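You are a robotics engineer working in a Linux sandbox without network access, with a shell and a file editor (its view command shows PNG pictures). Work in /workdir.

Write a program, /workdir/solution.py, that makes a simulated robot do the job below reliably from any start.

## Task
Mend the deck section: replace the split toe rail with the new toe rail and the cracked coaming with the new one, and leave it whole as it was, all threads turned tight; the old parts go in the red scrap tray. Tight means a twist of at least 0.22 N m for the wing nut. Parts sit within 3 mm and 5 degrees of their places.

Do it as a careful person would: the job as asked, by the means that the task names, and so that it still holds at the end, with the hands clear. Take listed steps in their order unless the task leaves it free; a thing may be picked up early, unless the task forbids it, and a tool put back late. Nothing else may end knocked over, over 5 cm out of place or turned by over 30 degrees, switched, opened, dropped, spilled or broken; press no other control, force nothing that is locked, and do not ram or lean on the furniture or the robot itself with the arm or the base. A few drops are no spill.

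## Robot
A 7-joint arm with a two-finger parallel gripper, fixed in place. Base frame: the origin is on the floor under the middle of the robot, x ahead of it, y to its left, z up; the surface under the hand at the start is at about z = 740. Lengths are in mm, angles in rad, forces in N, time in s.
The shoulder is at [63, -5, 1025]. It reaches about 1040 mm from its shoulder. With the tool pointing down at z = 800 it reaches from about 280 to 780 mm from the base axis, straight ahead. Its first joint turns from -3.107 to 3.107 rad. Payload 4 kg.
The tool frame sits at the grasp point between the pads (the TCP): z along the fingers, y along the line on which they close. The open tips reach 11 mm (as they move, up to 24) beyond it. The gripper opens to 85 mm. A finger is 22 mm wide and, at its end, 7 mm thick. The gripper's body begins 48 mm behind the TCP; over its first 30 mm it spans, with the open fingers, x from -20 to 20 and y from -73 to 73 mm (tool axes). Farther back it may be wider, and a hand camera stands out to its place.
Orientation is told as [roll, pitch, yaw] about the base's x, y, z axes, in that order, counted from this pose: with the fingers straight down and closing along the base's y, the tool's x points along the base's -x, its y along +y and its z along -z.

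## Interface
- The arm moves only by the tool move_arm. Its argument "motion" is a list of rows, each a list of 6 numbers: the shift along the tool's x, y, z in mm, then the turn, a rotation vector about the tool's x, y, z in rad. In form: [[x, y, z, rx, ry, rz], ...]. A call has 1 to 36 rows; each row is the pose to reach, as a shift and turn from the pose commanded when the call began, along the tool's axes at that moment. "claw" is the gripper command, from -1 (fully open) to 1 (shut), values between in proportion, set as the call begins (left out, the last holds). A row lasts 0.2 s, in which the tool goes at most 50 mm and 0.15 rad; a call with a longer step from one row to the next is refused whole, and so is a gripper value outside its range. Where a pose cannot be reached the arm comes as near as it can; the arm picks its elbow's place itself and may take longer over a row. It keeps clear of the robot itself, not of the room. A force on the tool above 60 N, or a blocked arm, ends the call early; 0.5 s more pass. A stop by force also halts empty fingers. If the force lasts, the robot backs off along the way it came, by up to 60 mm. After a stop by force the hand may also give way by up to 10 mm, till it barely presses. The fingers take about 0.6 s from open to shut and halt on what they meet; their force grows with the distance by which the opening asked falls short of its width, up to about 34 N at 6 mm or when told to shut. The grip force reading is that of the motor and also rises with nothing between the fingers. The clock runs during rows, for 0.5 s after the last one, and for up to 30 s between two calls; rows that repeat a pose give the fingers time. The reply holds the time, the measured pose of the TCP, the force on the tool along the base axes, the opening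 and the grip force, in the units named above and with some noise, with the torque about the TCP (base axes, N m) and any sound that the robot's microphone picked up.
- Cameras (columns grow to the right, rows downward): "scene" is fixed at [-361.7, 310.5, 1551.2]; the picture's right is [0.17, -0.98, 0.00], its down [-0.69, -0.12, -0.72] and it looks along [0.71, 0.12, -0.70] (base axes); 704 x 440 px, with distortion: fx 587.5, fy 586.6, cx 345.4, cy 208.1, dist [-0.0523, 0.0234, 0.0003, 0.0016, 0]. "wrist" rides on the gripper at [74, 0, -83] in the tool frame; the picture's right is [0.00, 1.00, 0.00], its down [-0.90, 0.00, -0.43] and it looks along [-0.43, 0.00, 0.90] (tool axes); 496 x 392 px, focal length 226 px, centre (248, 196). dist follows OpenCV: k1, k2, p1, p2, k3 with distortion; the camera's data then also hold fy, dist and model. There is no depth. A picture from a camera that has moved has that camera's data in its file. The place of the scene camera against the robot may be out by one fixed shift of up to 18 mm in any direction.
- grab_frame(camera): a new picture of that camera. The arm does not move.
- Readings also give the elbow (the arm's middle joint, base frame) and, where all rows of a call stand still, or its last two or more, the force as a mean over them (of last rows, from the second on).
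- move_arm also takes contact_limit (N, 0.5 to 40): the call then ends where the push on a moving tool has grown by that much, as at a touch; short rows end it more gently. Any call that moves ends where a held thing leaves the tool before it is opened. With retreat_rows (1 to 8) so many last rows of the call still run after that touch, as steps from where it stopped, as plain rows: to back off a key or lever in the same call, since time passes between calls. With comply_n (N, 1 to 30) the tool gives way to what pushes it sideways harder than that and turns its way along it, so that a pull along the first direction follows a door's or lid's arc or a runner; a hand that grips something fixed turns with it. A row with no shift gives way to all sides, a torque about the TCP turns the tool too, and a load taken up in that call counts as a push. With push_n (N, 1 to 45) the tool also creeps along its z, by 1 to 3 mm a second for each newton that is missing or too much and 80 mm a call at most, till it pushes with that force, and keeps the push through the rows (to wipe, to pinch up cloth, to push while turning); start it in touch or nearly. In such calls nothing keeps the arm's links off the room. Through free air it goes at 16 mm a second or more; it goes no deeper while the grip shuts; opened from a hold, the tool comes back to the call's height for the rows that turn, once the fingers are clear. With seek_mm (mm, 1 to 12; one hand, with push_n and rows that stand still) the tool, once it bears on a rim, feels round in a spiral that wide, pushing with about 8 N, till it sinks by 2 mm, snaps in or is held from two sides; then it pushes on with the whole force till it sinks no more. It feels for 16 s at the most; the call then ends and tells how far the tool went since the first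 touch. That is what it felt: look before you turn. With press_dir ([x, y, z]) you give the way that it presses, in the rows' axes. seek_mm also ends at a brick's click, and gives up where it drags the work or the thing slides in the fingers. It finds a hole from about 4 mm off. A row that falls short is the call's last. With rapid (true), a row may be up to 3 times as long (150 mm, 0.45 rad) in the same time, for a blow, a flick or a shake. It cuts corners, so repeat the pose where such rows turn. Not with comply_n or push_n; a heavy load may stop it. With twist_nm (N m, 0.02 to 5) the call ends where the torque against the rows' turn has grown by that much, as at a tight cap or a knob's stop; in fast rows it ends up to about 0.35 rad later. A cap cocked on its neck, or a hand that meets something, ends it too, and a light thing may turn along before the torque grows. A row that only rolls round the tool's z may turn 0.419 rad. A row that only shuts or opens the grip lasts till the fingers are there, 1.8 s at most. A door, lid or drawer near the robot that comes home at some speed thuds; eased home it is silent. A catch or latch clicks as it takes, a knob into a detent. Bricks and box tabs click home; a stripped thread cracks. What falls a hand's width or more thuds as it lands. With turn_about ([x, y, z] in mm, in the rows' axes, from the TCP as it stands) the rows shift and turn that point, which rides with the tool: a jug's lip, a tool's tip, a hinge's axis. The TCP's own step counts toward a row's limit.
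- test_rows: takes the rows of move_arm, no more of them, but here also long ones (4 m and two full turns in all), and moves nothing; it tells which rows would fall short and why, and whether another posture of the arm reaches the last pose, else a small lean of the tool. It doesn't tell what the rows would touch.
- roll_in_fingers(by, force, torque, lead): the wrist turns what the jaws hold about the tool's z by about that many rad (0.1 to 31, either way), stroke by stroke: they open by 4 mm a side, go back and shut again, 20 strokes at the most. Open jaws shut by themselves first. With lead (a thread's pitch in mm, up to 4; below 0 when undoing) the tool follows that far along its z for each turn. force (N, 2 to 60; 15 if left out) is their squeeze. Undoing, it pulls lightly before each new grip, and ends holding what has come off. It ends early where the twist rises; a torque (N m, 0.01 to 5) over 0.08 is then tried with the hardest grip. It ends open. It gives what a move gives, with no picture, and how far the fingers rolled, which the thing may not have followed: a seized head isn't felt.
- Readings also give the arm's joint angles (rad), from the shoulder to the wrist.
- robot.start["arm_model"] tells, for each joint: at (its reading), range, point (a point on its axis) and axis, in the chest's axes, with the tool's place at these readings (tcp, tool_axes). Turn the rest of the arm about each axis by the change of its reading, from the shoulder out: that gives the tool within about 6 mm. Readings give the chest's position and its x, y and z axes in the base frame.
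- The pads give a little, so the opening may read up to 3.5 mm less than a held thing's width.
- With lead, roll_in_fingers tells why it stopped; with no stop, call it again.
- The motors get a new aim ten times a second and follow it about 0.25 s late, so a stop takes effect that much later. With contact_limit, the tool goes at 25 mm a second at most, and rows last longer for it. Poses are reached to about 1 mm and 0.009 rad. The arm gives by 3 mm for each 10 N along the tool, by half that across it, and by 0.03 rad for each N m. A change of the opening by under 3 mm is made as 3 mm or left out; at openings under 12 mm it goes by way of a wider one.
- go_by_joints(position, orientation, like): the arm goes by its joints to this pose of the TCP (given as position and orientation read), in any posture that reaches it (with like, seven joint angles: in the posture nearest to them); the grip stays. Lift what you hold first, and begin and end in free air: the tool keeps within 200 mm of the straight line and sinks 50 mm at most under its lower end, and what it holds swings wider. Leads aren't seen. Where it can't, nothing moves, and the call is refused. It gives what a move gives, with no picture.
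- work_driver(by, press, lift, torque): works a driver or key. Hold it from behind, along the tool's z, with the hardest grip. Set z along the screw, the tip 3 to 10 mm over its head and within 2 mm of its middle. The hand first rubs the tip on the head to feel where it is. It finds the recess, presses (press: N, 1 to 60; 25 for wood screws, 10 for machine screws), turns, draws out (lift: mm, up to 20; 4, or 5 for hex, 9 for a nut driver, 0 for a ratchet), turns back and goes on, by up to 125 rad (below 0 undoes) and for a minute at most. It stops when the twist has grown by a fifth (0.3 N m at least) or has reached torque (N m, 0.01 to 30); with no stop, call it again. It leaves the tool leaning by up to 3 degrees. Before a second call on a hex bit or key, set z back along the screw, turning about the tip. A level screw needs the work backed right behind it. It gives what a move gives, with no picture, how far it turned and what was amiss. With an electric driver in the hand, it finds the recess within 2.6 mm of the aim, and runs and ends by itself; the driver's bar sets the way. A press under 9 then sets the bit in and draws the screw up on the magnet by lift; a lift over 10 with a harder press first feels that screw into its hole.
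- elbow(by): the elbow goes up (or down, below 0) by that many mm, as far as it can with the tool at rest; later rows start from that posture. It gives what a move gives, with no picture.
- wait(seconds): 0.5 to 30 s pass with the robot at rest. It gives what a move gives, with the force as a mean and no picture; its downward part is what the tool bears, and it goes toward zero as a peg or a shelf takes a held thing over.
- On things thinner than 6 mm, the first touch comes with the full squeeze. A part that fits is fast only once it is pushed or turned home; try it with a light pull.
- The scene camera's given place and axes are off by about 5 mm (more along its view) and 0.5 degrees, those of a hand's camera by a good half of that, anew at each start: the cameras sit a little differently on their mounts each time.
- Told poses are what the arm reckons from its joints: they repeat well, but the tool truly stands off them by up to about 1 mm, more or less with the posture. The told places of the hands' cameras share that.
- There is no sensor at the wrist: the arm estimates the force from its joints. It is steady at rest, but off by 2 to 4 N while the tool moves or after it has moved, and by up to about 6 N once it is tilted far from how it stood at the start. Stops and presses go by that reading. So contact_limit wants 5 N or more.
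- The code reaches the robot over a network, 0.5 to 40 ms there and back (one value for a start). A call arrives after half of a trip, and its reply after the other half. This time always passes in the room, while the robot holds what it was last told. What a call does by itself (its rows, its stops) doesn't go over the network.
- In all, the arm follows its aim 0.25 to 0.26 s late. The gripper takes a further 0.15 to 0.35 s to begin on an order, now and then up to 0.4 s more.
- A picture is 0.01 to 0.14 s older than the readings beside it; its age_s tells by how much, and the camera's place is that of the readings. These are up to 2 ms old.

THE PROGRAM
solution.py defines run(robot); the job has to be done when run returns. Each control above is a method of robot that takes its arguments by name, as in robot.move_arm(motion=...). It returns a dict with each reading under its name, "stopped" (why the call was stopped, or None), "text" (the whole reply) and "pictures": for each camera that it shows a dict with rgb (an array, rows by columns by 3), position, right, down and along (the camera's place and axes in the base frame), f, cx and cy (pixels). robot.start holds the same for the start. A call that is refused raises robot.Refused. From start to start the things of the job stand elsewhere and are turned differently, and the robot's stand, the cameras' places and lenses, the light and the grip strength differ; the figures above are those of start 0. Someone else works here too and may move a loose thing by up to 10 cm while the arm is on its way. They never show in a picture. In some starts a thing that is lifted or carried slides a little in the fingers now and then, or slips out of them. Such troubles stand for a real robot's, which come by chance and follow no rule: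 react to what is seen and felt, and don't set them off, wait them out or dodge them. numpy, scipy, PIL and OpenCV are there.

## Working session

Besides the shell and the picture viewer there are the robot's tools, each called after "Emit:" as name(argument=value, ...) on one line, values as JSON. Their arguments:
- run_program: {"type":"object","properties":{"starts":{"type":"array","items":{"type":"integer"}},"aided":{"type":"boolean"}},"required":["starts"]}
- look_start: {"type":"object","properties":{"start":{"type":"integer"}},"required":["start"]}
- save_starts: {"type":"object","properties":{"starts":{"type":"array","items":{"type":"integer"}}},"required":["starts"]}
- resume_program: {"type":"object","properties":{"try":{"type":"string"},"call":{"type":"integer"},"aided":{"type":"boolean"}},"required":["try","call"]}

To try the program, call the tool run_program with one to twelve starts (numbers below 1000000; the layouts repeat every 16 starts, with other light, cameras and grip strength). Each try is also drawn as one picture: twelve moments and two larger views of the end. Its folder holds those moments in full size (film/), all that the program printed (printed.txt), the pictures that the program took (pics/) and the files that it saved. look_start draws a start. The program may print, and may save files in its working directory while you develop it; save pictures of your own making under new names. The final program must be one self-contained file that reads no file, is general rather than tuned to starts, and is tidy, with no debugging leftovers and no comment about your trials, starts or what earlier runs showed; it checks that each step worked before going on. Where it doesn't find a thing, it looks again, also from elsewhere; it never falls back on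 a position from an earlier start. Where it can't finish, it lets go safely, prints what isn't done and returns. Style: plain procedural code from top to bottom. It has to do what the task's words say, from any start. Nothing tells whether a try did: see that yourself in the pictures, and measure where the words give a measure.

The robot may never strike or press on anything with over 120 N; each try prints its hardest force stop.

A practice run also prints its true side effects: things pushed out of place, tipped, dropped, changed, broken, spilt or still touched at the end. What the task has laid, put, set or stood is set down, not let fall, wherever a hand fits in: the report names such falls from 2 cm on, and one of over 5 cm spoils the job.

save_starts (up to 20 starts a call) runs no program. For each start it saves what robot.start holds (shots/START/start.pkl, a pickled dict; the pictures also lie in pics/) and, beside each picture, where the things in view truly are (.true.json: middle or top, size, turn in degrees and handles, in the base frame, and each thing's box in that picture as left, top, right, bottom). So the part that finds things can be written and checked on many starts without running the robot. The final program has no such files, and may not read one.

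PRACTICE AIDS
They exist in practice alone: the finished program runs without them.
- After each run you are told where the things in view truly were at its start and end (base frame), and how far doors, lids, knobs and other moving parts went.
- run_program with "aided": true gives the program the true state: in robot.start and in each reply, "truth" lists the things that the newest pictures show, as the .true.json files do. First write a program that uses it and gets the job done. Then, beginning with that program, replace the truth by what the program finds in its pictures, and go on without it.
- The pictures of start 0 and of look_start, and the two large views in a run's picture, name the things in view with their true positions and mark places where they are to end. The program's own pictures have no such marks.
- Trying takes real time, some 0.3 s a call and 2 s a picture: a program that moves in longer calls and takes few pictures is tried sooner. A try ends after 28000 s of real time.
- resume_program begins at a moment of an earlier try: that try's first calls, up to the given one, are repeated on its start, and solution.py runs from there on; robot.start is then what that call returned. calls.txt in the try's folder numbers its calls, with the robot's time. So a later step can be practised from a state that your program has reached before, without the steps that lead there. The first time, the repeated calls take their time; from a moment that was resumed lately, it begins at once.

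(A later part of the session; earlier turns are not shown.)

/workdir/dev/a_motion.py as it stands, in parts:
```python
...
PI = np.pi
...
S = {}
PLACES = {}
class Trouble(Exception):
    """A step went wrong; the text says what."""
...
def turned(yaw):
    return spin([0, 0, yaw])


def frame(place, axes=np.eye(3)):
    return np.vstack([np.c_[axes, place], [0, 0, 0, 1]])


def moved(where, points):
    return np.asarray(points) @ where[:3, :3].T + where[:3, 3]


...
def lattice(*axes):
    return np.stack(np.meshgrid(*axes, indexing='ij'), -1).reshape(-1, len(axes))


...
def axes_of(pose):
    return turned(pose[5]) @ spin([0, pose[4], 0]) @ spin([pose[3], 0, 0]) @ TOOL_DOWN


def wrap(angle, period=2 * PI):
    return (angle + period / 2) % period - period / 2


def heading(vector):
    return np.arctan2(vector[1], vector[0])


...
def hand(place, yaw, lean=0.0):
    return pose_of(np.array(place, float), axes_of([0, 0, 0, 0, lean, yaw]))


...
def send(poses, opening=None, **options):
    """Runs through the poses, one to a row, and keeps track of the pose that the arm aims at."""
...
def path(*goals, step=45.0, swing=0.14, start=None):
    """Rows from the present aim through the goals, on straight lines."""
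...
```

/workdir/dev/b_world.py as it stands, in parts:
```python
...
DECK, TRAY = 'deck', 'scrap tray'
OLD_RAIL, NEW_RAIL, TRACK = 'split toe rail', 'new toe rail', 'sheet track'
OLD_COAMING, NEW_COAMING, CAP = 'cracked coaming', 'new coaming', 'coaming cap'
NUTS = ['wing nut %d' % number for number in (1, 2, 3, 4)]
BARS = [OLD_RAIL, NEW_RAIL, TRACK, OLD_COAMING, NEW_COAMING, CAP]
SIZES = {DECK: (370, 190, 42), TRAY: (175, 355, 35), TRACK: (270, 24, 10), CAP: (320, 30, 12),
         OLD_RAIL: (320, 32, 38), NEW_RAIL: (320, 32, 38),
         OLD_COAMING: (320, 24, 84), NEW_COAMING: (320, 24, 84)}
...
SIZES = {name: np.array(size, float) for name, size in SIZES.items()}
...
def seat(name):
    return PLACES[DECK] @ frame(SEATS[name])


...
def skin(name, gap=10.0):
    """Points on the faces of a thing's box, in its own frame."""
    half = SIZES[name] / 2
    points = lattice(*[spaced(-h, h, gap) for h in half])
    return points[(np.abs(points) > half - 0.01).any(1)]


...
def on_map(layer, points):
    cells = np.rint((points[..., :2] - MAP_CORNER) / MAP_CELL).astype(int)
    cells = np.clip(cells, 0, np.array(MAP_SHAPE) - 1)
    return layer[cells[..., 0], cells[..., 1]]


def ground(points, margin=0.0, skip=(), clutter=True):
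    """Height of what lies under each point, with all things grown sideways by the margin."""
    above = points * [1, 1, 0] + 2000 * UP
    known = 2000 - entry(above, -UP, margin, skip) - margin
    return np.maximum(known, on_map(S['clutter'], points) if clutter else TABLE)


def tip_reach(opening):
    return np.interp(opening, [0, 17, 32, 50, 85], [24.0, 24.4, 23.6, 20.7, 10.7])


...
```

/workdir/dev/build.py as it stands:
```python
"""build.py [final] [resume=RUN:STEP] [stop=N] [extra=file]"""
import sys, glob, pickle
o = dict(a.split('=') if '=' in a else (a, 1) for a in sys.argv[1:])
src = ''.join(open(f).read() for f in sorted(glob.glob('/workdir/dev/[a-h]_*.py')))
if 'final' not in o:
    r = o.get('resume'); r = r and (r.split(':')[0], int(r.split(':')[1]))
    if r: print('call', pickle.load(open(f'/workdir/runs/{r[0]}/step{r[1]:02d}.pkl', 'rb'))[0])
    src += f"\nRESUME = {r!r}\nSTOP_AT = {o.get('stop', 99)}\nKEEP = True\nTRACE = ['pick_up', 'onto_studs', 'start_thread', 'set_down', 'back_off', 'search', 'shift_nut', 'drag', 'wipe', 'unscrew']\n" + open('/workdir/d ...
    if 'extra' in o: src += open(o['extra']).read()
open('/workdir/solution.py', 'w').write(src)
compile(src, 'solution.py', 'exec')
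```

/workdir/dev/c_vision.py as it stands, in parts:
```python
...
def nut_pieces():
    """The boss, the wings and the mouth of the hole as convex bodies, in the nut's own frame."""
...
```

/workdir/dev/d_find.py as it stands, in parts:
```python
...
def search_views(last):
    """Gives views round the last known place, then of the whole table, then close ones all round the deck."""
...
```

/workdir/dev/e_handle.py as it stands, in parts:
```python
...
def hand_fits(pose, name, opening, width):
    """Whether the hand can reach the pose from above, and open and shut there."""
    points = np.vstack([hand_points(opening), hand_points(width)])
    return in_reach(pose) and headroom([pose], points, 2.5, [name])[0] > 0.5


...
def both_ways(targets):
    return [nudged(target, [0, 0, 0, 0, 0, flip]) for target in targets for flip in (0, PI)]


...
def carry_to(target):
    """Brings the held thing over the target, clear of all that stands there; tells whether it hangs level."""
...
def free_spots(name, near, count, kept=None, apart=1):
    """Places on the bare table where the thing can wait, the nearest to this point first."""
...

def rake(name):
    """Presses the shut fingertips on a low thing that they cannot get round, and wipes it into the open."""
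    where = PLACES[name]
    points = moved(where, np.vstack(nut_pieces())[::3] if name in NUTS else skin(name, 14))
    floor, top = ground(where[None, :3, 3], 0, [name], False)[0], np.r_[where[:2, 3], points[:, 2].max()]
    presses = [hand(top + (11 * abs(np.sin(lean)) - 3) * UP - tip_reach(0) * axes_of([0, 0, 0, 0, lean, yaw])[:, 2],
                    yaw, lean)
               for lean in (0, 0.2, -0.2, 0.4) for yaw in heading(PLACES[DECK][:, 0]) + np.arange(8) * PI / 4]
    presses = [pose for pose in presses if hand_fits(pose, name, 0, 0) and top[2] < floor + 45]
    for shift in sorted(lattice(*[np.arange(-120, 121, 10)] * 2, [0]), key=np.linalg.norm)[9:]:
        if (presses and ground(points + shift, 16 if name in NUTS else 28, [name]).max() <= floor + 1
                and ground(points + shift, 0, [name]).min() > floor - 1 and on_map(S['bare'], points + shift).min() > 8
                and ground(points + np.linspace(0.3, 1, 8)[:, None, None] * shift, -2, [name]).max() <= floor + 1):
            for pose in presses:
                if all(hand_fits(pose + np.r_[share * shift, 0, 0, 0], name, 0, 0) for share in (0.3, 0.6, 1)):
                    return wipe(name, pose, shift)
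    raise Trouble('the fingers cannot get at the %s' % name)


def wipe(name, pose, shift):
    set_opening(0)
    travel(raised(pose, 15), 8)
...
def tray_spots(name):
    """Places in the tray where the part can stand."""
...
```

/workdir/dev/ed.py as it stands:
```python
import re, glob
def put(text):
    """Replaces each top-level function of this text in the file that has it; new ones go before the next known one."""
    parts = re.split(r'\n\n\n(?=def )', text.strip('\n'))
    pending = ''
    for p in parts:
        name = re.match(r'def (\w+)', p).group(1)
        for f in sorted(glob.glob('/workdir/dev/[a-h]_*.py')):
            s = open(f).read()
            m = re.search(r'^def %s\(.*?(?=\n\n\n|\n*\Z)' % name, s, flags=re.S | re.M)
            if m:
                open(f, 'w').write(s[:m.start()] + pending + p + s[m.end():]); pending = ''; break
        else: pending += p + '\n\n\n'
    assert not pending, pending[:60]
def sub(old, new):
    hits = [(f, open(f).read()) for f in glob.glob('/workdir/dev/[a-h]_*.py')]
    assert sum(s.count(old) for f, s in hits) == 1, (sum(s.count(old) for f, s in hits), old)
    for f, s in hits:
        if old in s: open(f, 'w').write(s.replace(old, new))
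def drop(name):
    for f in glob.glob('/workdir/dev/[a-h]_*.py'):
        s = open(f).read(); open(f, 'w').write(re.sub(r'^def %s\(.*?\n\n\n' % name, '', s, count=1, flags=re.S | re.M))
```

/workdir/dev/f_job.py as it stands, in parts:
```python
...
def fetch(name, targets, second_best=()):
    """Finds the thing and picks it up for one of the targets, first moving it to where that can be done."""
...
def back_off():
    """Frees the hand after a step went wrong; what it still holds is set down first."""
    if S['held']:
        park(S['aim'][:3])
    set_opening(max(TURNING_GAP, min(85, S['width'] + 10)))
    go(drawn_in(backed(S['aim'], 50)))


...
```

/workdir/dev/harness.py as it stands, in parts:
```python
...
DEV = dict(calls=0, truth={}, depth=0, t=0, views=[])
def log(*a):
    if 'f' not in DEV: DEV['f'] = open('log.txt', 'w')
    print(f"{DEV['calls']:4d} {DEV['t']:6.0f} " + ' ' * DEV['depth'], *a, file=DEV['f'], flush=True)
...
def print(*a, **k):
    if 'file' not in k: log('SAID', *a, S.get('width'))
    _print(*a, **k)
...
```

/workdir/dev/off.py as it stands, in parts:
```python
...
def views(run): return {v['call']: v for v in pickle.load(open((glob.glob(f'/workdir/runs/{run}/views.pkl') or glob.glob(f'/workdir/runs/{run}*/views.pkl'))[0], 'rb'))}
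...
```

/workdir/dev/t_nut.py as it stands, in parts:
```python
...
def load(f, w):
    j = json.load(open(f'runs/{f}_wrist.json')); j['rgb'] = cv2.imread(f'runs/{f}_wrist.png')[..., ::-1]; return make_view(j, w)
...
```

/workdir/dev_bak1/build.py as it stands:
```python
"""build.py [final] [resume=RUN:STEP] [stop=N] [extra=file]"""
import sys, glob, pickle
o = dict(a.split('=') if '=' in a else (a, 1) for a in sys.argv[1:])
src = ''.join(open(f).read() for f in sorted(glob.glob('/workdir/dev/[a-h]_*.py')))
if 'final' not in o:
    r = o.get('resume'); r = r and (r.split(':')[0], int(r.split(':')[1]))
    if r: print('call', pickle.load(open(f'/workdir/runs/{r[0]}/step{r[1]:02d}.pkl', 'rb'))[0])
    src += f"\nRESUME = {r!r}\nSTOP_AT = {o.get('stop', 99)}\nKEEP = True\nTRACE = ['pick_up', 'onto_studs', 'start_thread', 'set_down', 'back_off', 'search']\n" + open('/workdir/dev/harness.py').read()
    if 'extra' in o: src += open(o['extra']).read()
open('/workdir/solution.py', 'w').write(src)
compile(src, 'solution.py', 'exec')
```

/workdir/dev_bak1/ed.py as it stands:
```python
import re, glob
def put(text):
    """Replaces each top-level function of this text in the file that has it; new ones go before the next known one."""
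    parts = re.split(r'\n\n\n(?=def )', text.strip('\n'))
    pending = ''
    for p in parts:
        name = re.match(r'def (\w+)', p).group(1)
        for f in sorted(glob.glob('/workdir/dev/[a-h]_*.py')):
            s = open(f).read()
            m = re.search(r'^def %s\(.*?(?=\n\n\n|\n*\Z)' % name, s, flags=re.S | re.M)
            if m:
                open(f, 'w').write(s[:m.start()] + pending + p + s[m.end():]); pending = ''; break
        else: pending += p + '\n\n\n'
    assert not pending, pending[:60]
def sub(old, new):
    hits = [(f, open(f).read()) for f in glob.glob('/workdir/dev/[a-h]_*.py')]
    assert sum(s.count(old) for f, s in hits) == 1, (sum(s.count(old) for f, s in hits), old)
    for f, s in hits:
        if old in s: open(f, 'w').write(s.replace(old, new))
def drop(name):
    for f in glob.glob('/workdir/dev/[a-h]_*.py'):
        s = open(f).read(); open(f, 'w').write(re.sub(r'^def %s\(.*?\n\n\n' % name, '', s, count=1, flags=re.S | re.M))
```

```bash
cd /workdir; cat > /tmp/e.py <<'EOF'
import sys; sys.path.insert(0,'/workdir/dev')
from ed import *
put('''
def rake(name):
    """Presses the shut fingertips on a low thing that they cannot get round, and wipes it into the open."""
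    where = PLACES[name]
    points = moved(where, np.vstack(nut_pieces())[::3] if name in NUTS else skin(name, 14))
    floor, top = ground(where[None, :3, 3], 0, [name], False)[0], points[:, 2].max()
    spots = moved(where, lattice([0] if name in NUTS else [0, 40, -40, 80, -80, 120, -120], [0, 7, -7], [0]))
    presses = [hand(np.r_[spot[:2], top - 3 + 11 * abs(lean)] - tip_reach(0) * axes_of([0, 0, 0, 0, lean, yaw])[:, 2],
                    yaw, lean) for spot in spots for lean in (0, 0.2, -0.2)
               for yaw in heading(PLACES[DECK][:, 0]) + np.arange(8) * PI / 4]
    presses = [pose for pose in presses if top < floor + 45 and hand_fits(pose, name, 0, 0)][:40]
    for shift in sorted(lattice(*[np.arange(-120, 121, 10)] * 2, [0]), key=np.linalg.norm)[9:]:
        if (presses and ground(points + shift, 16 if name in NUTS else 28, [name]).max() <= floor + 1
                and ground(points + shift, 0, [name]).min() > floor - 1 and on_map(S['bare'], points + shift).min() > 0
                and (ground(points + np.linspace(0, 1, 8)[:, None, None] * shift, -2, [name])
                     <= ground(points, 2, [name]).clip(floor + 1)).all()):
            for pose in presses:
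                if all(hand_fits(pose + np.r_[share * shift, 0, 0, 0], name, 0, 0) for share in (0.3, 0.6, 1)):
                    return wipe(name, pose, shift)
    raise Trouble('the fingers cannot get at the %s' % name)
''')
EOF
python /tmp/e.py
cat > /tmp/x3.py <<'EOF'

def steps():
    for n in NUTS: yield take_off_nut, n, '%s'
    for n in (TRACK, OLD_RAIL, NEW_RAIL, CAP, OLD_COAMING, NEW_COAMING): yield drop_bar, n, '%s'
class Dropped(Exception): pass
def drop_bar(name):
    global go
    if name in DEV.setdefault('done', set()): return
    rng = np.random.default_rng(int(abs(PLACES[TRAY][0,3]*1000)) + BARS.index(name))
    T = (tray_spots(name) if name in (OLD_RAIL, OLD_COAMING) else both_ways([seat(name)]) if name in (NEW_RAIL, NEW_COAMING) else [])
    T = T or both_ways(free_spots(name, seat(name)[:3,3], 4))
    DEV['done'].add(name)
    target = fetch(name, T)
    _go = go
    def go(*goals, step=45.0, **k):
        rows = path(*goals, step=step); n = max(1, int(len(rows) * rng.uniform(0.1, 0.95)))
        send(rows[:n]); S['held'] = None; S['fallen'].add(name)
        send((rows[n:] + [rows[-1]] * 2)[:2], opening=S['width'] + 8); raise Dropped
    try: carry_to(target)
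    except Dropped: pass
    finally: go = _go
    back_off(); last = PLACES[name]
    DEV['views'].append(dict(call=-DEV['calls'], drop=name, last=last))
    next(search_views(last))
    t = [t for t in DEV['truth'] if t['name'] == name]
    log('NOTE drop', name, (np.linalg.inv(PLACES[DECK]) @ last)[:3,3], '->', t and (moved(np.linalg.inv(PLACES[DECK]), t[0]['centre']), round(np.degrees(wrap(np.radians(t[0]['yaw']) - heading(last[:,0]), PI))), t[0]['tilt'], t[0].get('foot_top_z')))
    S['fallen'].discard(name)
    if t:
        DEV['views'].append(dict(call=-DEV['calls'], drop=name, truth=t[0]))
        PLACES[name] = frame(t[0]['centre'], turned(np.radians(t[0]['yaw'])))
        if t[0].get('foot_top_z'): PLACES[name][2,3] = t[0]['foot_top_z'][1] - SIZES[name][2]/2
EOF
python dev/build.py extra=/tmp/x3.py; python - <<'EOF'
import pickle
v=pickle.load(open('/workdir/runs/029_start22/views.pkl','rb'))[-1]
print([t for t in v['truth'] if 'track' in t['name']])
EOF
```

```text
[{'name': 'sheet track', 'centre': [380.0, 282.0, 745.0], 'size': [270.0, 24.0, 10.0], 'yaw': -55.0, 'tilt': 0, 'foot_top_z': [740.0, 750.0]}]
```

Emit:
run_program(starts=[32,35,39,41,44,47], aided=true)

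```text
start 32: the program ran to its end; ended at 837 s after 476 calls; force stops 0; side effects: edge old rail was dropped, not set down; edge old coaming was dropped, not set down; picture: runs/030_start32/film.png
truly, at the start (base frame, mm): new toe rail middle [205.0, 627.0, 759.0], turned 49.0 degrees; sheet track middle [295.0, 366.0, 825.0], turned -45.0 degrees; new coaming middle [156.0, 725.0, 782.0], turned 32.0 degrees; coaming cap middle [373.0, 443.0, 872.0], turned -45.0 degrees; wing nut middle [224.0, 436.0, 840.0], turned -45.0 degrees; wing nut middle [366.0, 295.0, 840.0], turned -45.0 degrees; wing nut middle [302.0, 514.0, 888.0], turned -45.0 degrees; wing nut middle [443.0, 373.0, 888.0], turned -45.0 degrees; split toe rail middle [295.0, 366.0, 801.0], turned -45.0 degrees; cracked coaming middle [373.0, 443.0, 824.0], turned -45.0 degrees; red scrap tray top [583.0, 209.0, 744.0], turned -45.0 degrees; red scrap tray middle [583.0, 209.0, 757.0], turned -45.0 degrees
truly, at the end (base frame, mm): new toe rail middle [260.0, 476.0, 801.0], turned 142.0 degrees; sheet track middle [425.0, 484.0, 752.0], turned -45.0 degrees; new coaming middle [363.0, 627.0, 779.0], turned -64.0 degrees; coaming cap middle [441.0, 513.0, 772.0], turned -46.0 degrees; wing nut middle [498.0, 447.0, 751.0], turned 85.0 degrees; wing nut middle [85.0, 466.0, 751.0], turned 113.0 degrees; wing nut middle [366.0, 168.0, 751.0], turned 112.0 degrees; split toe rail middle [507.0, 239.0, 789.0], turned -30.0 degrees; cracked coaming middle [484.0, 552.0, 752.0], turned -46.0 degrees; red scrap tray top [583.0, 209.0, 744.0], turned -45.0 degrees; red scrap tray middle [583.0, 209.0, 757.0], turned -45.0 degrees
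The deck section is mended.

start 35: the program ran to its end; ended at 1235 s after 774 calls; force stops 0; side effects: none; picture: runs/030_start35/film.png
truly, at the start (base frame, mm): new toe rail middle [260.0, 457.0, 759.0], turned 37.0 degrees; sheet track middle [401.0, 260.0, 825.0], turned -45.0 degrees; new coaming middle [136.0, 624.0, 782.0], turned 57.0 degrees; coaming cap middle [479.0, 337.0, 872.0], turned -45.0 degrees; wing nut middle [330.0, 330.0, 840.0], turned -45.0 degrees; wing nut middle [472.0, 189.0, 840.0], turned -45.0 degrees; wing nut middle [408.0, 408.0, 888.0], turned -45.0 degrees; wing nut middle [549.0, 267.0, 888.0], turned -45.0 degrees; split toe rail middle [401.0, 260.0, 801.0], turned -45.0 degrees; cracked coaming middle [479.0, 337.0, 824.0], turned -45.0 degrees; red scrap tray top [689.0, 103.0, 744.0], turned -45.0 degrees
truly, at the end (base frame, mm): new toe rail middle [259.0, 453.0, 759.0], turned 37.0 degrees; sheet track middle [559.0, 390.0, 745.0], turned -46.0 degrees; new coaming middle [132.0, 683.0, 782.0], turned 135.0 degrees; coaming cap middle [479.0, 337.0, 872.0], turned -45.0 degrees; wing nut middle [436.0, 549.0, 751.0], turned 112.0 degrees; wing nut middle [387.0, 147.0, 751.0], turned 112.0 degrees; wing nut middle [390.0, 603.0, 751.0], turned 112.0 degrees; wing nut middle [490.0, 546.0, 751.0], turned 112.0 degrees; split toe rail middle [651.0, 138.0, 763.0], turned 43.0 degrees; cracked coaming middle [479.0, 337.0, 824.0], turned -45.0 degrees; red scrap tray top [689.0, 103.0, 744.0], turned -45.0 degrees
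Trouble: the fingers cannot get at the coaming cap.
Trouble: the cracked coaming was not found.
Trouble: the new coaming does not come to lie where it can be gripped.
The deck section is mended.

start 39: the program ran to its end; ended at 1070 s after 652 calls; force stops 0; side effects: edge old rail was dropped, not set down; picture: runs/030_start39/film.png
truly, at the start (base frame, mm): new toe rail middle [358.0, 515.0, 759.0], turned 23.0 degrees; sheet track middle [472.0, 260.0, 825.0], turned -45.0 degrees; new coaming middle [208.0, 603.0, 782.0], turned -156.0 degrees; coaming cap middle [549.0, 337.0, 872.0], turned -45.0 degrees; wing nut middle [401.0, 330.0, 840.0], turned -45.0 degrees; wing nut middle [542.0, 189.0, 840.0], turned -45.0 degrees; wing nut middle [479.0, 408.0, 888.0], turned -45.0 degrees; wing nut middle [620.0, 267.0, 888.0], turned -45.0 degrees; split toe rail middle [472.0, 260.0, 801.0], turned -45.0 degrees; cracked coaming middle [549.0, 337.0, 824.0], turned -45.0 degrees; red scrap tray top [760.0, 103.0, 744.0], turned -45.0 degrees
truly, at the end (base frame, mm): new toe rail middle [436.0, 356.0, 798.0], turned -51.0 degrees; sheet track middle [400.0, 187.0, 745.0], turned -43.0 degrees; new coaming middle [414.0, 599.0, 782.0], turned 135.0 degrees; coaming cap middle [550.0, 338.0, 872.0], turned -45.0 degrees; wing nut middle [559.0, 461.0, 751.0], turned 112.0 degrees; wing nut middle [680.0, 342.0, 751.0], turned 112.0 degrees; wing nut middle [610.0, 454.0, 751.0], turned 112.0 degrees; wing nut middle [631.0, 390.0, 751.0], turned 112.0 degrees; split toe rail middle [709.0, 85.0, 781.0], turned 7.0 degrees; cracked coaming middle [549.0, 337.0, 824.0], turned -45.0 degrees; red scrap tray top [765.0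, 99.0, 744.0], turned -46.0 degrees
Trouble: the fingers cannot get at the coaming cap.
Trouble: the fingers cannot get at the cracked coaming.
Trouble: the new coaming does not come to lie where it can be gripped.
The deck section is mended.

start 41: the program ran to its end; ended at 870 s after 481 calls; force stops 0; side effects: edge old rail was dropped, not set down; picture: runs/030_start41/film.png
truly, at the start (base frame, mm): new toe rail middle [406.0, 532.0, 759.0], turned 44.0 degrees; sheet track middle [507.0, 295.0, 825.0], turned -45.0 degrees; new coaming middle [350.0, 617.0, 782.0], turned -135.0 degrees; coaming cap middle [585.0, 373.0, 872.0], turned -45.0 degrees; wing nut middle [436.0, 366.0, 840.0], turned -45.0 degrees; wing nut middle [578.0, 224.0, 840.0], turned -45.0 degrees; wing nut middle [514.0, 443.0, 888.0], turned -45.0 degrees; wing nut middle [655.0, 302.0, 888.0], turned -45.0 degrees; split toe rail middle [507.0, 295.0, 801.0], turned -45.0 degrees; cracked coaming middle [585.0, 373.0, 824.0], turned -45.0 degrees; red scrap tray top [795.0, 138.0, 744.0], turned -45.0 degrees; red scrap tray middle [795.0, 138.0, 757.0], turned -45.0 degrees
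truly, at the end (base frame, mm): new toe rail middle [379.0, 451.0, 794.0], turned -14.0 degrees; sheet track middle [460.0, 237.0, 745.0], turned -45.0 degrees; new coaming middle [554.0, 557.0, 752.0], turned 135.0 degrees; coaming cap middle [247.0, 486.0, 785.0], turned -16.0 degrees; wing nut middle [255.0, 409.0, 751.0], turned 138.0 degrees; wing nut middle [314.0, 366.0, 751.0], turned 138.0 degrees; wing nut middle [250.0, 690.0, 751.0], turned 113.0 degrees; wing nut middle [771.0, -78.0, 751.0], turned 112.0 degrees; split toe rail middle [715.0, 107.0, 783.0], turned 2.0 degrees; cracked coaming middle [195.0, 122.0, 58.0], turned -43.0 degrees; red scrap tray top [799.0, 134.0, 744.0], turned -46.0 degrees
The deck section is mended.

start 44: the program ran to its end; ended at 855 s after 485 calls; force stops 0; side effects: edge old rail was dropped, not set down; edge old coaming was dropped, not set down; picture: runs/030_start44/film.png
truly, at the start (base frame, mm): new toe rail middle [373.0, 539.0, 759.0], turned 50.0 degrees; sheet track middle [401.0, 260.0, 825.0], turned -45.0 degrees; new coaming middle [231.0, 674.0, 782.0], turned -174.0 degrees; coaming cap middle [479.0, 337.0, 872.0], turned -45.0 degrees; wing nut middle [330.0, 330.0, 840.0], turned -45.0 degrees; wing nut middle [472.0, 189.0, 840.0], turned -45.0 degrees; wing nut middle [408.0, 408.0, 888.0], turned -45.0 degrees; wing nut middle [549.0, 267.0, 888.0], turned -45.0 degrees; split toe rail middle [401.0, 260.0, 801.0], turned -45.0 degrees; cracked coaming middle [479.0, 337.0, 824.0], turned -45.0 degrees; red scrap tray top [689.0, 103.0, 744.0], turned -45.0 degrees
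truly, at the end (base frame, mm): new toe rail middle [353.0, 389.0, 798.0], turned 139.0 degrees; sheet track middle [569.0, 400.0, 745.0], turned -51.0 degrees; new coaming middle [263.0, 629.0, 782.0], turned 180.0 degrees; coaming cap middle [643.0, 436.0, 746.0], turned -50.0 degrees; wing nut middle [212.0, 424.0, 751.0], turned 130.0 degrees; wing nut middle [638.0, 355.0, 747.0], turned 140.0 degrees; wing nut middle [223.0, 549.0, 751.0], turned 112.0 degrees; wing nut middle [401.0, 134.0, 751.0], turned -64.0 degrees; split toe rail middle [504.0, 209.0, 801.0], turned -10.0 degrees; cracked coaming middle [541.0, 322.0, 829.0], turned -125.0 degrees; red scrap tray top [689.0, 103.0, 744.0], turned -45.0 degrees
The deck section is mended.

start 47: the program ran to its end; ended at 1186 s after 709 calls; force stops 0; side effects: edge old rail was dropped, not set down; picture: runs/030_start47/film.png
truly, at the start (base frame, mm): new toe rail middle [636.0, 208.0, 759.0], turned 2.0 degrees; sheet track middle [567.0, 0.0, 825.0], turned -90.0 degrees; new coaming middle [634.0, 377.0, 782.0], turned -18.0 degrees; coaming cap middle [677.0, 0.0, 872.0], turned -90.0 degrees; wing nut middle [567.0, 100.0, 840.0], turned -90.0 degrees; wing nut middle [567.0, -100.0, 840.0], turned -90.0 degrees; wing nut middle [677.0, 100.0, 888.0], turned -90.0 degrees; wing nut middle [677.0, -100.0, 888.0], turned -90.0 degrees; split toe rail middle [567.0, 0.0, 801.0], turned -90.0 degrees; cracked coaming middle [677.0, 0.0, 824.0], turned -90.0 degrees; red scrap tray top [660.0, -315.0, 744.0], turned -90.0 degrees
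truly, at the end (base frame, mm): new toe rail middle [636.0, 208.0, 759.0], turned 2.0 degrees; sheet track middle [478.0, -38.0, 745.0], turned -90.0 degrees; new coaming middle [623.0, 471.0, 782.0], turned 90.0 degrees; coaming cap middle [677.0, 0.0, 872.0], turned -90.0 degrees; wing nut middle [772.0, 91.0, 751.0], turned 67.0 degrees; wing nut middle [771.0, -89.0, 751.0], turned -112.0 degrees; wing nut middle [593.0, 262.0, 751.0], turned 67.0 degrees; wing nut middle [772.0, -19.0, 751.0], turned 91.0 degrees; split toe rail middle [663.0, -292.0, 760.0], turned -165.0 degrees; cracked coaming middle [677.0, 0.0, 824.0], turned -90.0 degrees
Trouble: the wing nut 3 slipped out of the fingers.
Trouble: the wing nut 3 slipped out of the fingers.
Trouble: the wing nut 3 is not where it seemed to be.
Trouble: the fingers cannot get at the new toe rail.
Trouble: the fingers cannot get at the coaming cap.
Trouble: the fingers cannot get at the cracked coaming.
Trouble: the new coaming does not come to lie where it can be gripped.
The deck section is mended.
```

```bash
cd /workdir; grep -h "NOTE drop\|Error" runs/030*/log.txt | sed 's/array//; s/  */ /g; s/NOTE drop//' | cut -c1-150
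```

```text
 338 637  sheet track [ 0.2 128.7 99.1] -> (([ 7.2, 120.9, -9. ]), -1, 90, [740.0, 764.0])
 364 673  split toe rail [122.3 -19.6 173.2] -> (([239.9, 8.7, 28. ]), 54, 87, [744.0, 834.0])
 392 713  new toe rail [-139.9 10. 157.5] -> (([-103. , -3.6, 40. ]), 57, 0, [782.0, 820.0])
 420 752  coaming cap [ 0.3 113.1 126.7] -> (([ 2.2, 134.4, 8. ]), -1, 9, [760.0, 777.0])
 447 794  cracked coaming [ 0.3 121.6 132.5] -> (([ 1.4, 205.8, -9. ]), -2, 90, [740.0, 764.0])
 474 831  new coaming [-117.1 68.6 189.2] -> (([-137.1, 176. , 18. ]), -45, 88, [744.0, 814.0])
 342 633  sheet track [ 20.8 148.3 60.4] -> (([ 19.8, 147. , -16. ]), -1, 0, [740.0, 750.0])
 368 673  split toe rail [259.1 29.9 69.8] -> (([263. , 33.8, 2. ]), 5, 0, [744.0, 782.0])
 395 708  new toe rail [-240.2 -17.3 68.9] -> (([-236.9, -20.5, -2. ]), -1, 0, [740.0, 778.0])
 341 638  sheet track [ 1.2 -86.5 118.5] -> (([ 0.3, -158.8, -16. ]), 2, 0, [740.0, 750.0])
 368 677  split toe rail [118.9 -18.2 159.3] -> (([290.9, -12.2, 20. ]), 14, 81, [744.0, 817.0])
 395 712  new toe rail [-206. 21.6 160.6] -> (([-93.8, -13.9, 37. ]), -59, 90, [782.0, 814.0])
 340 660  sheet track [ 7.3 -116.3 74.5] -> (([ 7.5, -131.1, -16. ]), 0, 0, [740.0, 750.0])
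 367 700  split toe rail [197.9 8.6 135.3] -> (([279.7, -42.6, 22. ]), -17, 82, [744.0, 821.0])
 394 735  new toe rail [-154.9 2.7 172.2] -> (([-165.7, -42.7, 37. ]), -32, 90, [782.0, 814.0])
 422 779  coaming cap [-280. -60. 119.3] -> (([-302.9, -69.7, 68. ]), 0, 3, [814.0, 843.0])
 449 824  cracked coaming [-203.9 -25. 160.3] -> (([-228. , -49.8, 102. ]), 2, 23, [812.0, 914.0])
 480 866  new coaming [-190.9 56.1 229.1] -> (([-152.4, 161.6, -9. ]), -50, 90, [740.0, 764.0])
 345 652  sheet track [ 13.8 103.6 154.4] -> (([ 19.6, 162.7, -16. ]), -6, 0, [740.0, 750.0])
 373 693  split toe rail [ 79.3 -31.3 162.2] -> (([107.2, -18.3, 40. ]), 11, 0, [782.0, 820.0])
 401 733  new toe rail [-117.5 38.2 172.1] -> (([-111.3, 3.7, 37. ]), 56, 90, [782.0, 814.0])
 428 772  coaming cap [ 35.8 166.4 72.2] -> (([ 42.3, 219.3, -15. ]), 0, 180, [740.0, 752.0])
 455 812  cracked coaming [ 39.7 51.7 204. ] -> (([54.9, 86.3, 68. ]), -67, 40, [742.0, 916.0])
 483 849  new coaming [-372. 110.2 68. ] -> (([-358.7, 107. , 21. ]), -1, 0, [740.0, 824.0])
 426 791  sheet track [ 40.1 -146.1 37.8] -> (([ 37.7, -145.2, -16. ]), 0, 0, [740.0, 750.0])
 454 831  split toe rail [162.2 -6.5 173.2] -> (([291.3, 40.3, -1. ]), -23, 90, [744.0, 776.0])
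```

```bash
cd /workdir; ls; ls dev; wc -l dev/*.py; cat dev/a_motion.py dev/b_world.py
```

```text
dev
dev_bak1
pics
runs
shots
solution.py
start0
a_motion.py
b_world.py
build.py
c_vision.py
colstat.py
crop.py
d_find.py
e_handle.py
ed.py
exp.py
exp_common.py
f_job.py
harness.py
lg.py
lib0.py
log.py
mont.py
off.py
t_bias.py
t_nut.py
t_vis.py
top2.py
topmap.py
   228 dev/a_motion.py
   115 dev/b_world.py
    11 dev/build.py
   356 dev/c_vision.py
    29 dev/colstat.py
     8 dev/crop.py
   251 dev/d_find.py
   502 dev/e_handle.py
    22 dev/ed.py
    51 dev/exp.py
    25 dev/exp_common.py
   162 dev/f_job.py
    91 dev/harness.py
    19 dev/lg.py
    40 dev/lib0.py
     7 dev/log.py
    10 dev/mont.py
    26 dev/off.py
    44 dev/t_bias.py
    30 dev/t_nut.py
    37 dev/t_vis.py
    26 dev/top2.py
    27 dev/topmap.py
  2117 total
"""Mend the deck section: change the toe rail and the coaming, and bolt it all down again.

Lengths are in mm and angles in rad. A hand pose is [x, y, z, roll, lean, yaw]; a positive lean
raises the wrist camera. The deck's frame has x along the rails and y from toe rail to coaming.
"""
import functools
import itertools

import cv2
import numpy as np
from scipy.ndimage import maximum_filter1d
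from scipy.spatial.transform import Rotation

PI = np.pi
UP = np.array([0.0, 0.0, 1.0])
TOOL_DOWN = np.diag([-1.0, 1.0, -1.0])
SHOULDER = np.array([60.0, 0.0, 1025.0])
UPPER_ARM, FOREARM = 421.0, 314.0
ARM_SPAN = 728.0
WRIST_LENGTH = 310.0
CAMERA_IN_TOOL = np.array([75.0, 0.0, -85.0])
TABLE = 740.0
S = {}
PLACES = {}


class Trouble(Exception):
    """A step went wrong; the text says what."""


# ---------------------------------------------------------------- geometry

def spin(vector):
    return cv2.Rodrigues(np.array(vector, float))[0]


def turned(yaw):
    return spin([0, 0, yaw])


def frame(place, axes=np.eye(3)):
    return np.vstack([np.c_[axes, place], [0, 0, 0, 1]])


def moved(where, points):
    return np.asarray(points) @ where[:3, :3].T + where[:3, 3]


def nudged(where, change):
    """The frame shifted and turned along its own axes."""
    return where @ frame(change[:3], spin(change[3:]))


def facing(where, like):
    """The frame, or the same turned end for end, whichever points as the other does."""
    return where if where[:, 0] @ like[:, 0] > 0 else nudged(where, [0, 0, 0, 0, 0, PI])


def upright(where):
    return where[2, 2] > 0.95


def lattice(*axes):
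    return np.stack(np.meshgrid(*axes, indexing='ij'), -1).reshape(-1, len(axes))


def spaced(low, high, gap):
    return np.linspace(low, high, int(np.ceil(abs(high - low) / gap)) + 1)


def axes_of(pose):
    return turned(pose[5]) @ spin([0, pose[4], 0]) @ spin([pose[3], 0, 0]) @ TOOL_DOWN


def wrap(angle, period=2 * PI):
    return (angle + period / 2) % period - period / 2


def heading(vector):
    return np.arctan2(vector[1], vector[0])


def pose_of(place, axes):
    """The hand pose with these axes, its yaw counted so that the last joint stays in range."""
    roll, lean, yaw = Rotation.from_matrix(axes @ TOOL_DOWN).as_euler('xyz')
    outward = heading(place - SHOULDER) - PI
    return np.r_[place, roll, lean, outward + wrap(yaw - outward)]


def tool_frame(pose):
    return frame(pose[:3], axes_of(pose))


def pose_at(where):
    return pose_of(where[:3, 3], where[:3, :3])


def hand(place, yaw, lean=0.0):
    return pose_of(np.array(place, float), axes_of([0, 0, 0, 0, lean, yaw]))


def raised(pose, height):
    return pose + np.r_[0, 0, height, 0, 0, 0]


def backed(pose, distance):
    """The pose, drawn back upward in the way that leaves each finger on its side of a thing."""
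    across = axes_of(pose)[:, 1]
    way = UP - across[2] * across
    return pose + np.r_[distance * way / np.linalg.norm(way), 0, 0, 0]


def wrist_of(pose):
    """Where the wrist is, seen from the shoulder."""
    return pose[:3] - WRIST_LENGTH * axes_of(pose)[:, 2] - SHOULDER


def overreach(pose):
    """By about how much the pose is too far for the arm or for its wrist."""
    return max(np.linalg.norm(wrist_of(pose)) - ARM_SPAN, 300 * (wrist_joints(pose)[0] - 1.95))


def wrist_joints(pose):
    """What the last two joints read at this pose when the elbow is up."""
    wrist = wrist_of(pose)
    span = np.linalg.norm(wrist)
    bend = np.arccos(np.clip((span ** 2 + FOREARM ** 2 - UPPER_ARM ** 2) / (2 * span * FOREARM), -1, 1))
    slope, azimuth = np.arcsin(wrist[2] / span) - bend, heading(wrist)
    forearm = np.array([np.cos(slope) * np.cos(azimuth), np.cos(slope) * np.sin(azimuth), np.sin(slope)])
    forearm, plain = forearm @ axes_of(pose), pose[5] - azimuth + PI
    off = wrap(heading(forearm) - plain)
    return np.arccos(forearm[2]) * np.sign(np.cos(off)), plain + off


def wrist_twist(pose):
    return wrist_joints(pose)[1]


def cramped(pose):
    """Whether the pose is too near the robot, or asks for a wrist that is all but straight."""
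    wrist = wrist_of(pose)
    return (np.linalg.norm(pose[:2]) < 290 or np.linalg.norm(wrist) < 265 or np.linalg.norm(wrist[:2]) < 170
            or wrist_joints(pose)[0] < 0.35)


def in_reach(pose):
    return overreach(pose) <= 0 and not cramped(pose) and abs(wrist_twist(pose)) < 2.7


def drawn_in(pose):
    """The pose, moved toward the robot or away from it as far as the arm's reach asks."""
    pose = np.array(pose, float)
    inward = np.r_[SHOULDER[:2] - pose[:2], 0, 0, 0, 0]
    inward *= 3 / np.linalg.norm(inward)
    while overreach(pose) > 0 and not cramped(pose):
        pose += inward
    while cramped(pose) and overreach(pose) < -4:
        pose -= inward
    return pose


# ---------------------------------------------------------------- moving the arm

def take_readings(reply):
    """Keeps the measured pose, its yaw counted on from the pose last aimed at."""
    now = np.r_[reply['position'], reply['orientation']].astype(float)
    now[5] = S['aim'][5] + wrap(now[5] - S['aim'][5])
    S.update(now=now, width=reply['gripper_width'], stopped=reply['stopped'] or '',
             joints=reply['joint angles'])
    held = S['held']
    if held:
        PLACES[held] = tool_frame(now) @ np.linalg.inv(S['grasp'])
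        if 'left the tool' in S['stopped'] or S['width'] < 2:
            S.update(held=None, aim=now.copy())
            S['fallen'].add(held)
            raise Trouble('the %s slipped out of the fingers' % held)


def send(poses, opening=None, **options):
    """Runs through the poses, one to a row, and keeps track of the pose that the arm aims at."""
    S['in view'] = None
    if opening is not None:
        options['claw'] = float(np.clip(1 - opening / 42.5, -1, 1))
    poses = [np.array(pose, float) for pose in poses]
    while poses:
        start, axes = S['aim'], axes_of(S['aim'])
        count = 1 + max(i for i in range(min(36, len(poses)))
                        if i == 0 or all(abs(p[5] - start[5]) < PI + 0.01 for p in poses[:i + 1]))
        batch, poses = poses[:count], poses[count:]
        rows = []
        for pose in batch:
            turn = Rotation.from_matrix(axes.T @ axes_of(pose)).as_rotvec()
            if rows and np.linalg.norm(turn - rows[-1][3:]) > PI:
                turn *= 1 - 2 * PI / np.linalg.norm(turn)
            rows.append([float(x) for x in np.r_[axes.T @ (pose[:3] - start[:3]), turn]])
        reply = S['robot'].move_arm(motion=rows, **options)
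        S['aim'] = (start + batch[-1]) / 2
        take_readings(reply)
        S['aim'] = batch[-1]
        if "on the row's line" in S['stopped']:
            weight = np.array([1, 1, 1, 100, 100, 100])
            line, gone = (batch[-1] - start) * weight, (S['now'] - start) * weight
            S['aim'] = start + (batch[-1] - start) * (gone @ line) / (line @ line)
        elif S['stopped'] or 'out of reach' in reply['text']:
            S.update(aim=S['now'].copy(), stopped=S['stopped'] or 'out of reach')
        if S['stopped']:
            return False
    return True


def path(*goals, step=45.0, swing=0.14, start=None):
    """Rows from the present aim through the goals, on straight lines."""
    poses, last = [], S['aim'] if start is None else start
    for goal in goals:
        change = goal - last
        count = max(1, np.linalg.norm(change[:3]) / step, np.abs(change[3:]).sum() / swing)
        count = int(np.ceil(count - 1e-6))
        poses += [last + change * (i + 1) / count for i in range(count)]
        last = goal
    return poses


def go(*goals, step=45.0, **options):
    return send(path(*goals, step=step), **options)


def set_opening(width):
    send([S['aim']], opening=width)


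# ---------------------------------------------------------------- the things, as boxes

DECK, TRAY = 'deck', 'scrap tray'
OLD_RAIL, NEW_RAIL, TRACK = 'split toe rail', 'new toe rail', 'sheet track'
OLD_COAMING, NEW_COAMING, CAP = 'cracked coaming', 'new coaming', 'coaming cap'
NUTS = ['wing nut %d' % number for number in (1, 2, 3, 4)]
BARS = [OLD_RAIL, NEW_RAIL, TRACK, OLD_COAMING, NEW_COAMING, CAP]
SIZES = {DECK: (370, 190, 42), TRAY: (175, 355, 35), TRACK: (270, 24, 10), CAP: (320, 30, 12),
         OLD_RAIL: (320, 32, 38), NEW_RAIL: (320, 32, 38),
         OLD_COAMING: (320, 24, 84), NEW_COAMING: (320, 24, 84)}
SIZES.update({nut: (41, 17, 21) for nut in NUTS})
SIZES = {name: np.array(size, float) for name, size in SIZES.items()}
# Where the middle of each part belongs, seen from the middle of the deck.
SEATS = {OLD_RAIL: (0, -57, 40), NEW_RAIL: (0, -57, 40), TRACK: (0, -57, 64),
         OLD_COAMING: (0, 53, 63), NEW_COAMING: (0, 53, 63), CAP: (0, 53, 111),
         NUTS[0]: (100, -57, 79.5), NUTS[1]: (-100, -57, 79.5),
         NUTS[2]: (100, 53, 127.5), NUTS[3]: (-100, 53, 127.5)}
HOLE_AT = 100.0
HOLE_RADIUS = 5.0
STUD_SPARE = 14.0
THREAD = 8.0
LYING = 1.71
TRAY_FLOOR = 4.0
MAP_CELL = 4.0
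MAP_CORNER = np.array([-520.0, -700.0])
MAP_SHAPE = (400, 470)


def seat(name):
    return PLACES[DECK] @ frame(SEATS[name])


def stud_top(name):
    """Height of the studs that this part sits on."""
    return seat(NUTS[0] if SEATS[name][1] < 0 else NUTS[2])[2, 3] - SIZES[NUTS[0]][2] / 2 + STUD_SPARE


def skin(name, gap=10.0):
    """Points on the faces of a thing's box, in its own frame."""
    half = SIZES[name] / 2
    points = lattice(*[spaced(-h, h, gap) for h in half])
    return points[(np.abs(points) > half - 0.01).any(1)]


def boxes_of(name):
    """Middle and size of the boxes that make up a thing, in its own frame."""
    length, width, height = SIZES[name]
    if name == TRAY:
        return ([((0, 0, (TRAY_FLOOR - height) / 2), (length, width, TRAY_FLOOR))]
                + [((side * (length / 2 - 4), 0, 0), (6, width - 2, height)) for side in (-1, 1)]
                + [((0, side * (width / 2 - 4), 0), (length - 2, 6, height)) for side in (-1, 1)])
    boxes = [((0, 0, 0), SIZES[name])]
    if name == DECK:
        boxes += [((x, 0, -10), (46, 232, 22)) for x in (-130, 130)]
        for x, y, z in (SEATS[nut] for nut in NUTS):
            top = z - SIZES[NUTS[0]][2] / 2 + STUD_SPARE
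            boxes.append(((x, y, top / 2), (8, 8, top)))
    return boxes


def entry(starts, ways, margin=0.0, skip=()):
    """How far along each ray it first enters a known thing; infinite where it meets none."""
    nearest = np.full(np.broadcast(starts, ways).shape[:-1], np.inf)
    for name, where in PLACES.items():
        if name in skip:
            continue
        start, way = (starts - where[:3, 3]) @ where[:3, :3], ways @ where[:3, :3]
        way = np.where(np.abs(way) < 1e-9, 1e-9, way)
        for middle, size in boxes_of(name):
            centre, half = (middle - start) / way, (np.array(size) / 2 + margin) / np.abs(way)
            near, far = (centre - half).max(-1), (centre + half).min(-1)
            nearest = np.where((near < far) & (far > 0), np.minimum(nearest, near), nearest)
    return nearest


def map_points(height):
    cells = lattice(np.arange(MAP_SHAPE[0]), np.arange(MAP_SHAPE[1]))
    return np.c_[MAP_CORNER + MAP_CELL * cells, np.full(len(cells), height)].reshape(*MAP_SHAPE, 3)


def on_map(layer, points):
    cells = np.rint((points[..., :2] - MAP_CORNER) / MAP_CELL).astype(int)
    cells = np.clip(cells, 0, np.array(MAP_SHAPE) - 1)
    return layer[cells[..., 0], cells[..., 1]]


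def ground(points, margin=0.0, skip=(), clutter=True):
    """Height of what lies under each point, with all things grown sideways by the margin."""
    above = points * [1, 1, 0] + 2000 * UP
    known = 2000 - entry(above, -UP, margin, skip) - margin
    return np.maximum(known, on_map(S['clutter'], points) if clutter else TABLE)


def tip_reach(opening):
    return np.interp(opening, [0, 17, 32, 50, 85], [24.0, 24.4, 23.6, 20.7, 10.7])


@functools.lru_cache(maxsize=None)
def hand_points(opening):
    """Points on the outside of the hand and its camera, in the tool frame."""
    gap, tip = opening / 2, tip_reach(opening)
    slabs = [(-11, 11, gap, gap + 8, tip), (-11, 11, gap, gap + 20, tip - 34),
             (-14, 14, gap, gap + 32, tip - 44), (-20, 20, 0, max(gap + 32, 50), -48),
             (-20, 20, 0, 73, -65), (-40, 40, 0, 45, -78), (45, 105, 0, 25, -62), (-42, 42, 0, 45, -130)]
    points = np.vstack([lattice(spaced(x0, x1, 12), spaced(y0, y1, 12), [z]) for x0, x1, y0, y1, z in slabs]
                       + [lattice([-46, 0, 46], [0, 23, 46], [-165, -200, -235, -270, -310])])
    return np.vstack([points, points * [1, -1, 1]])


def headroom(poses, points, margin, skip=()):
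    """For each pose, how far the points that ride with the tool stay over what is under them."""
    riding = np.array([moved(tool_frame(pose), points) for pose in poses])
    return (riding[..., 2] - ground(riding, margin, skip)).min(1)
```

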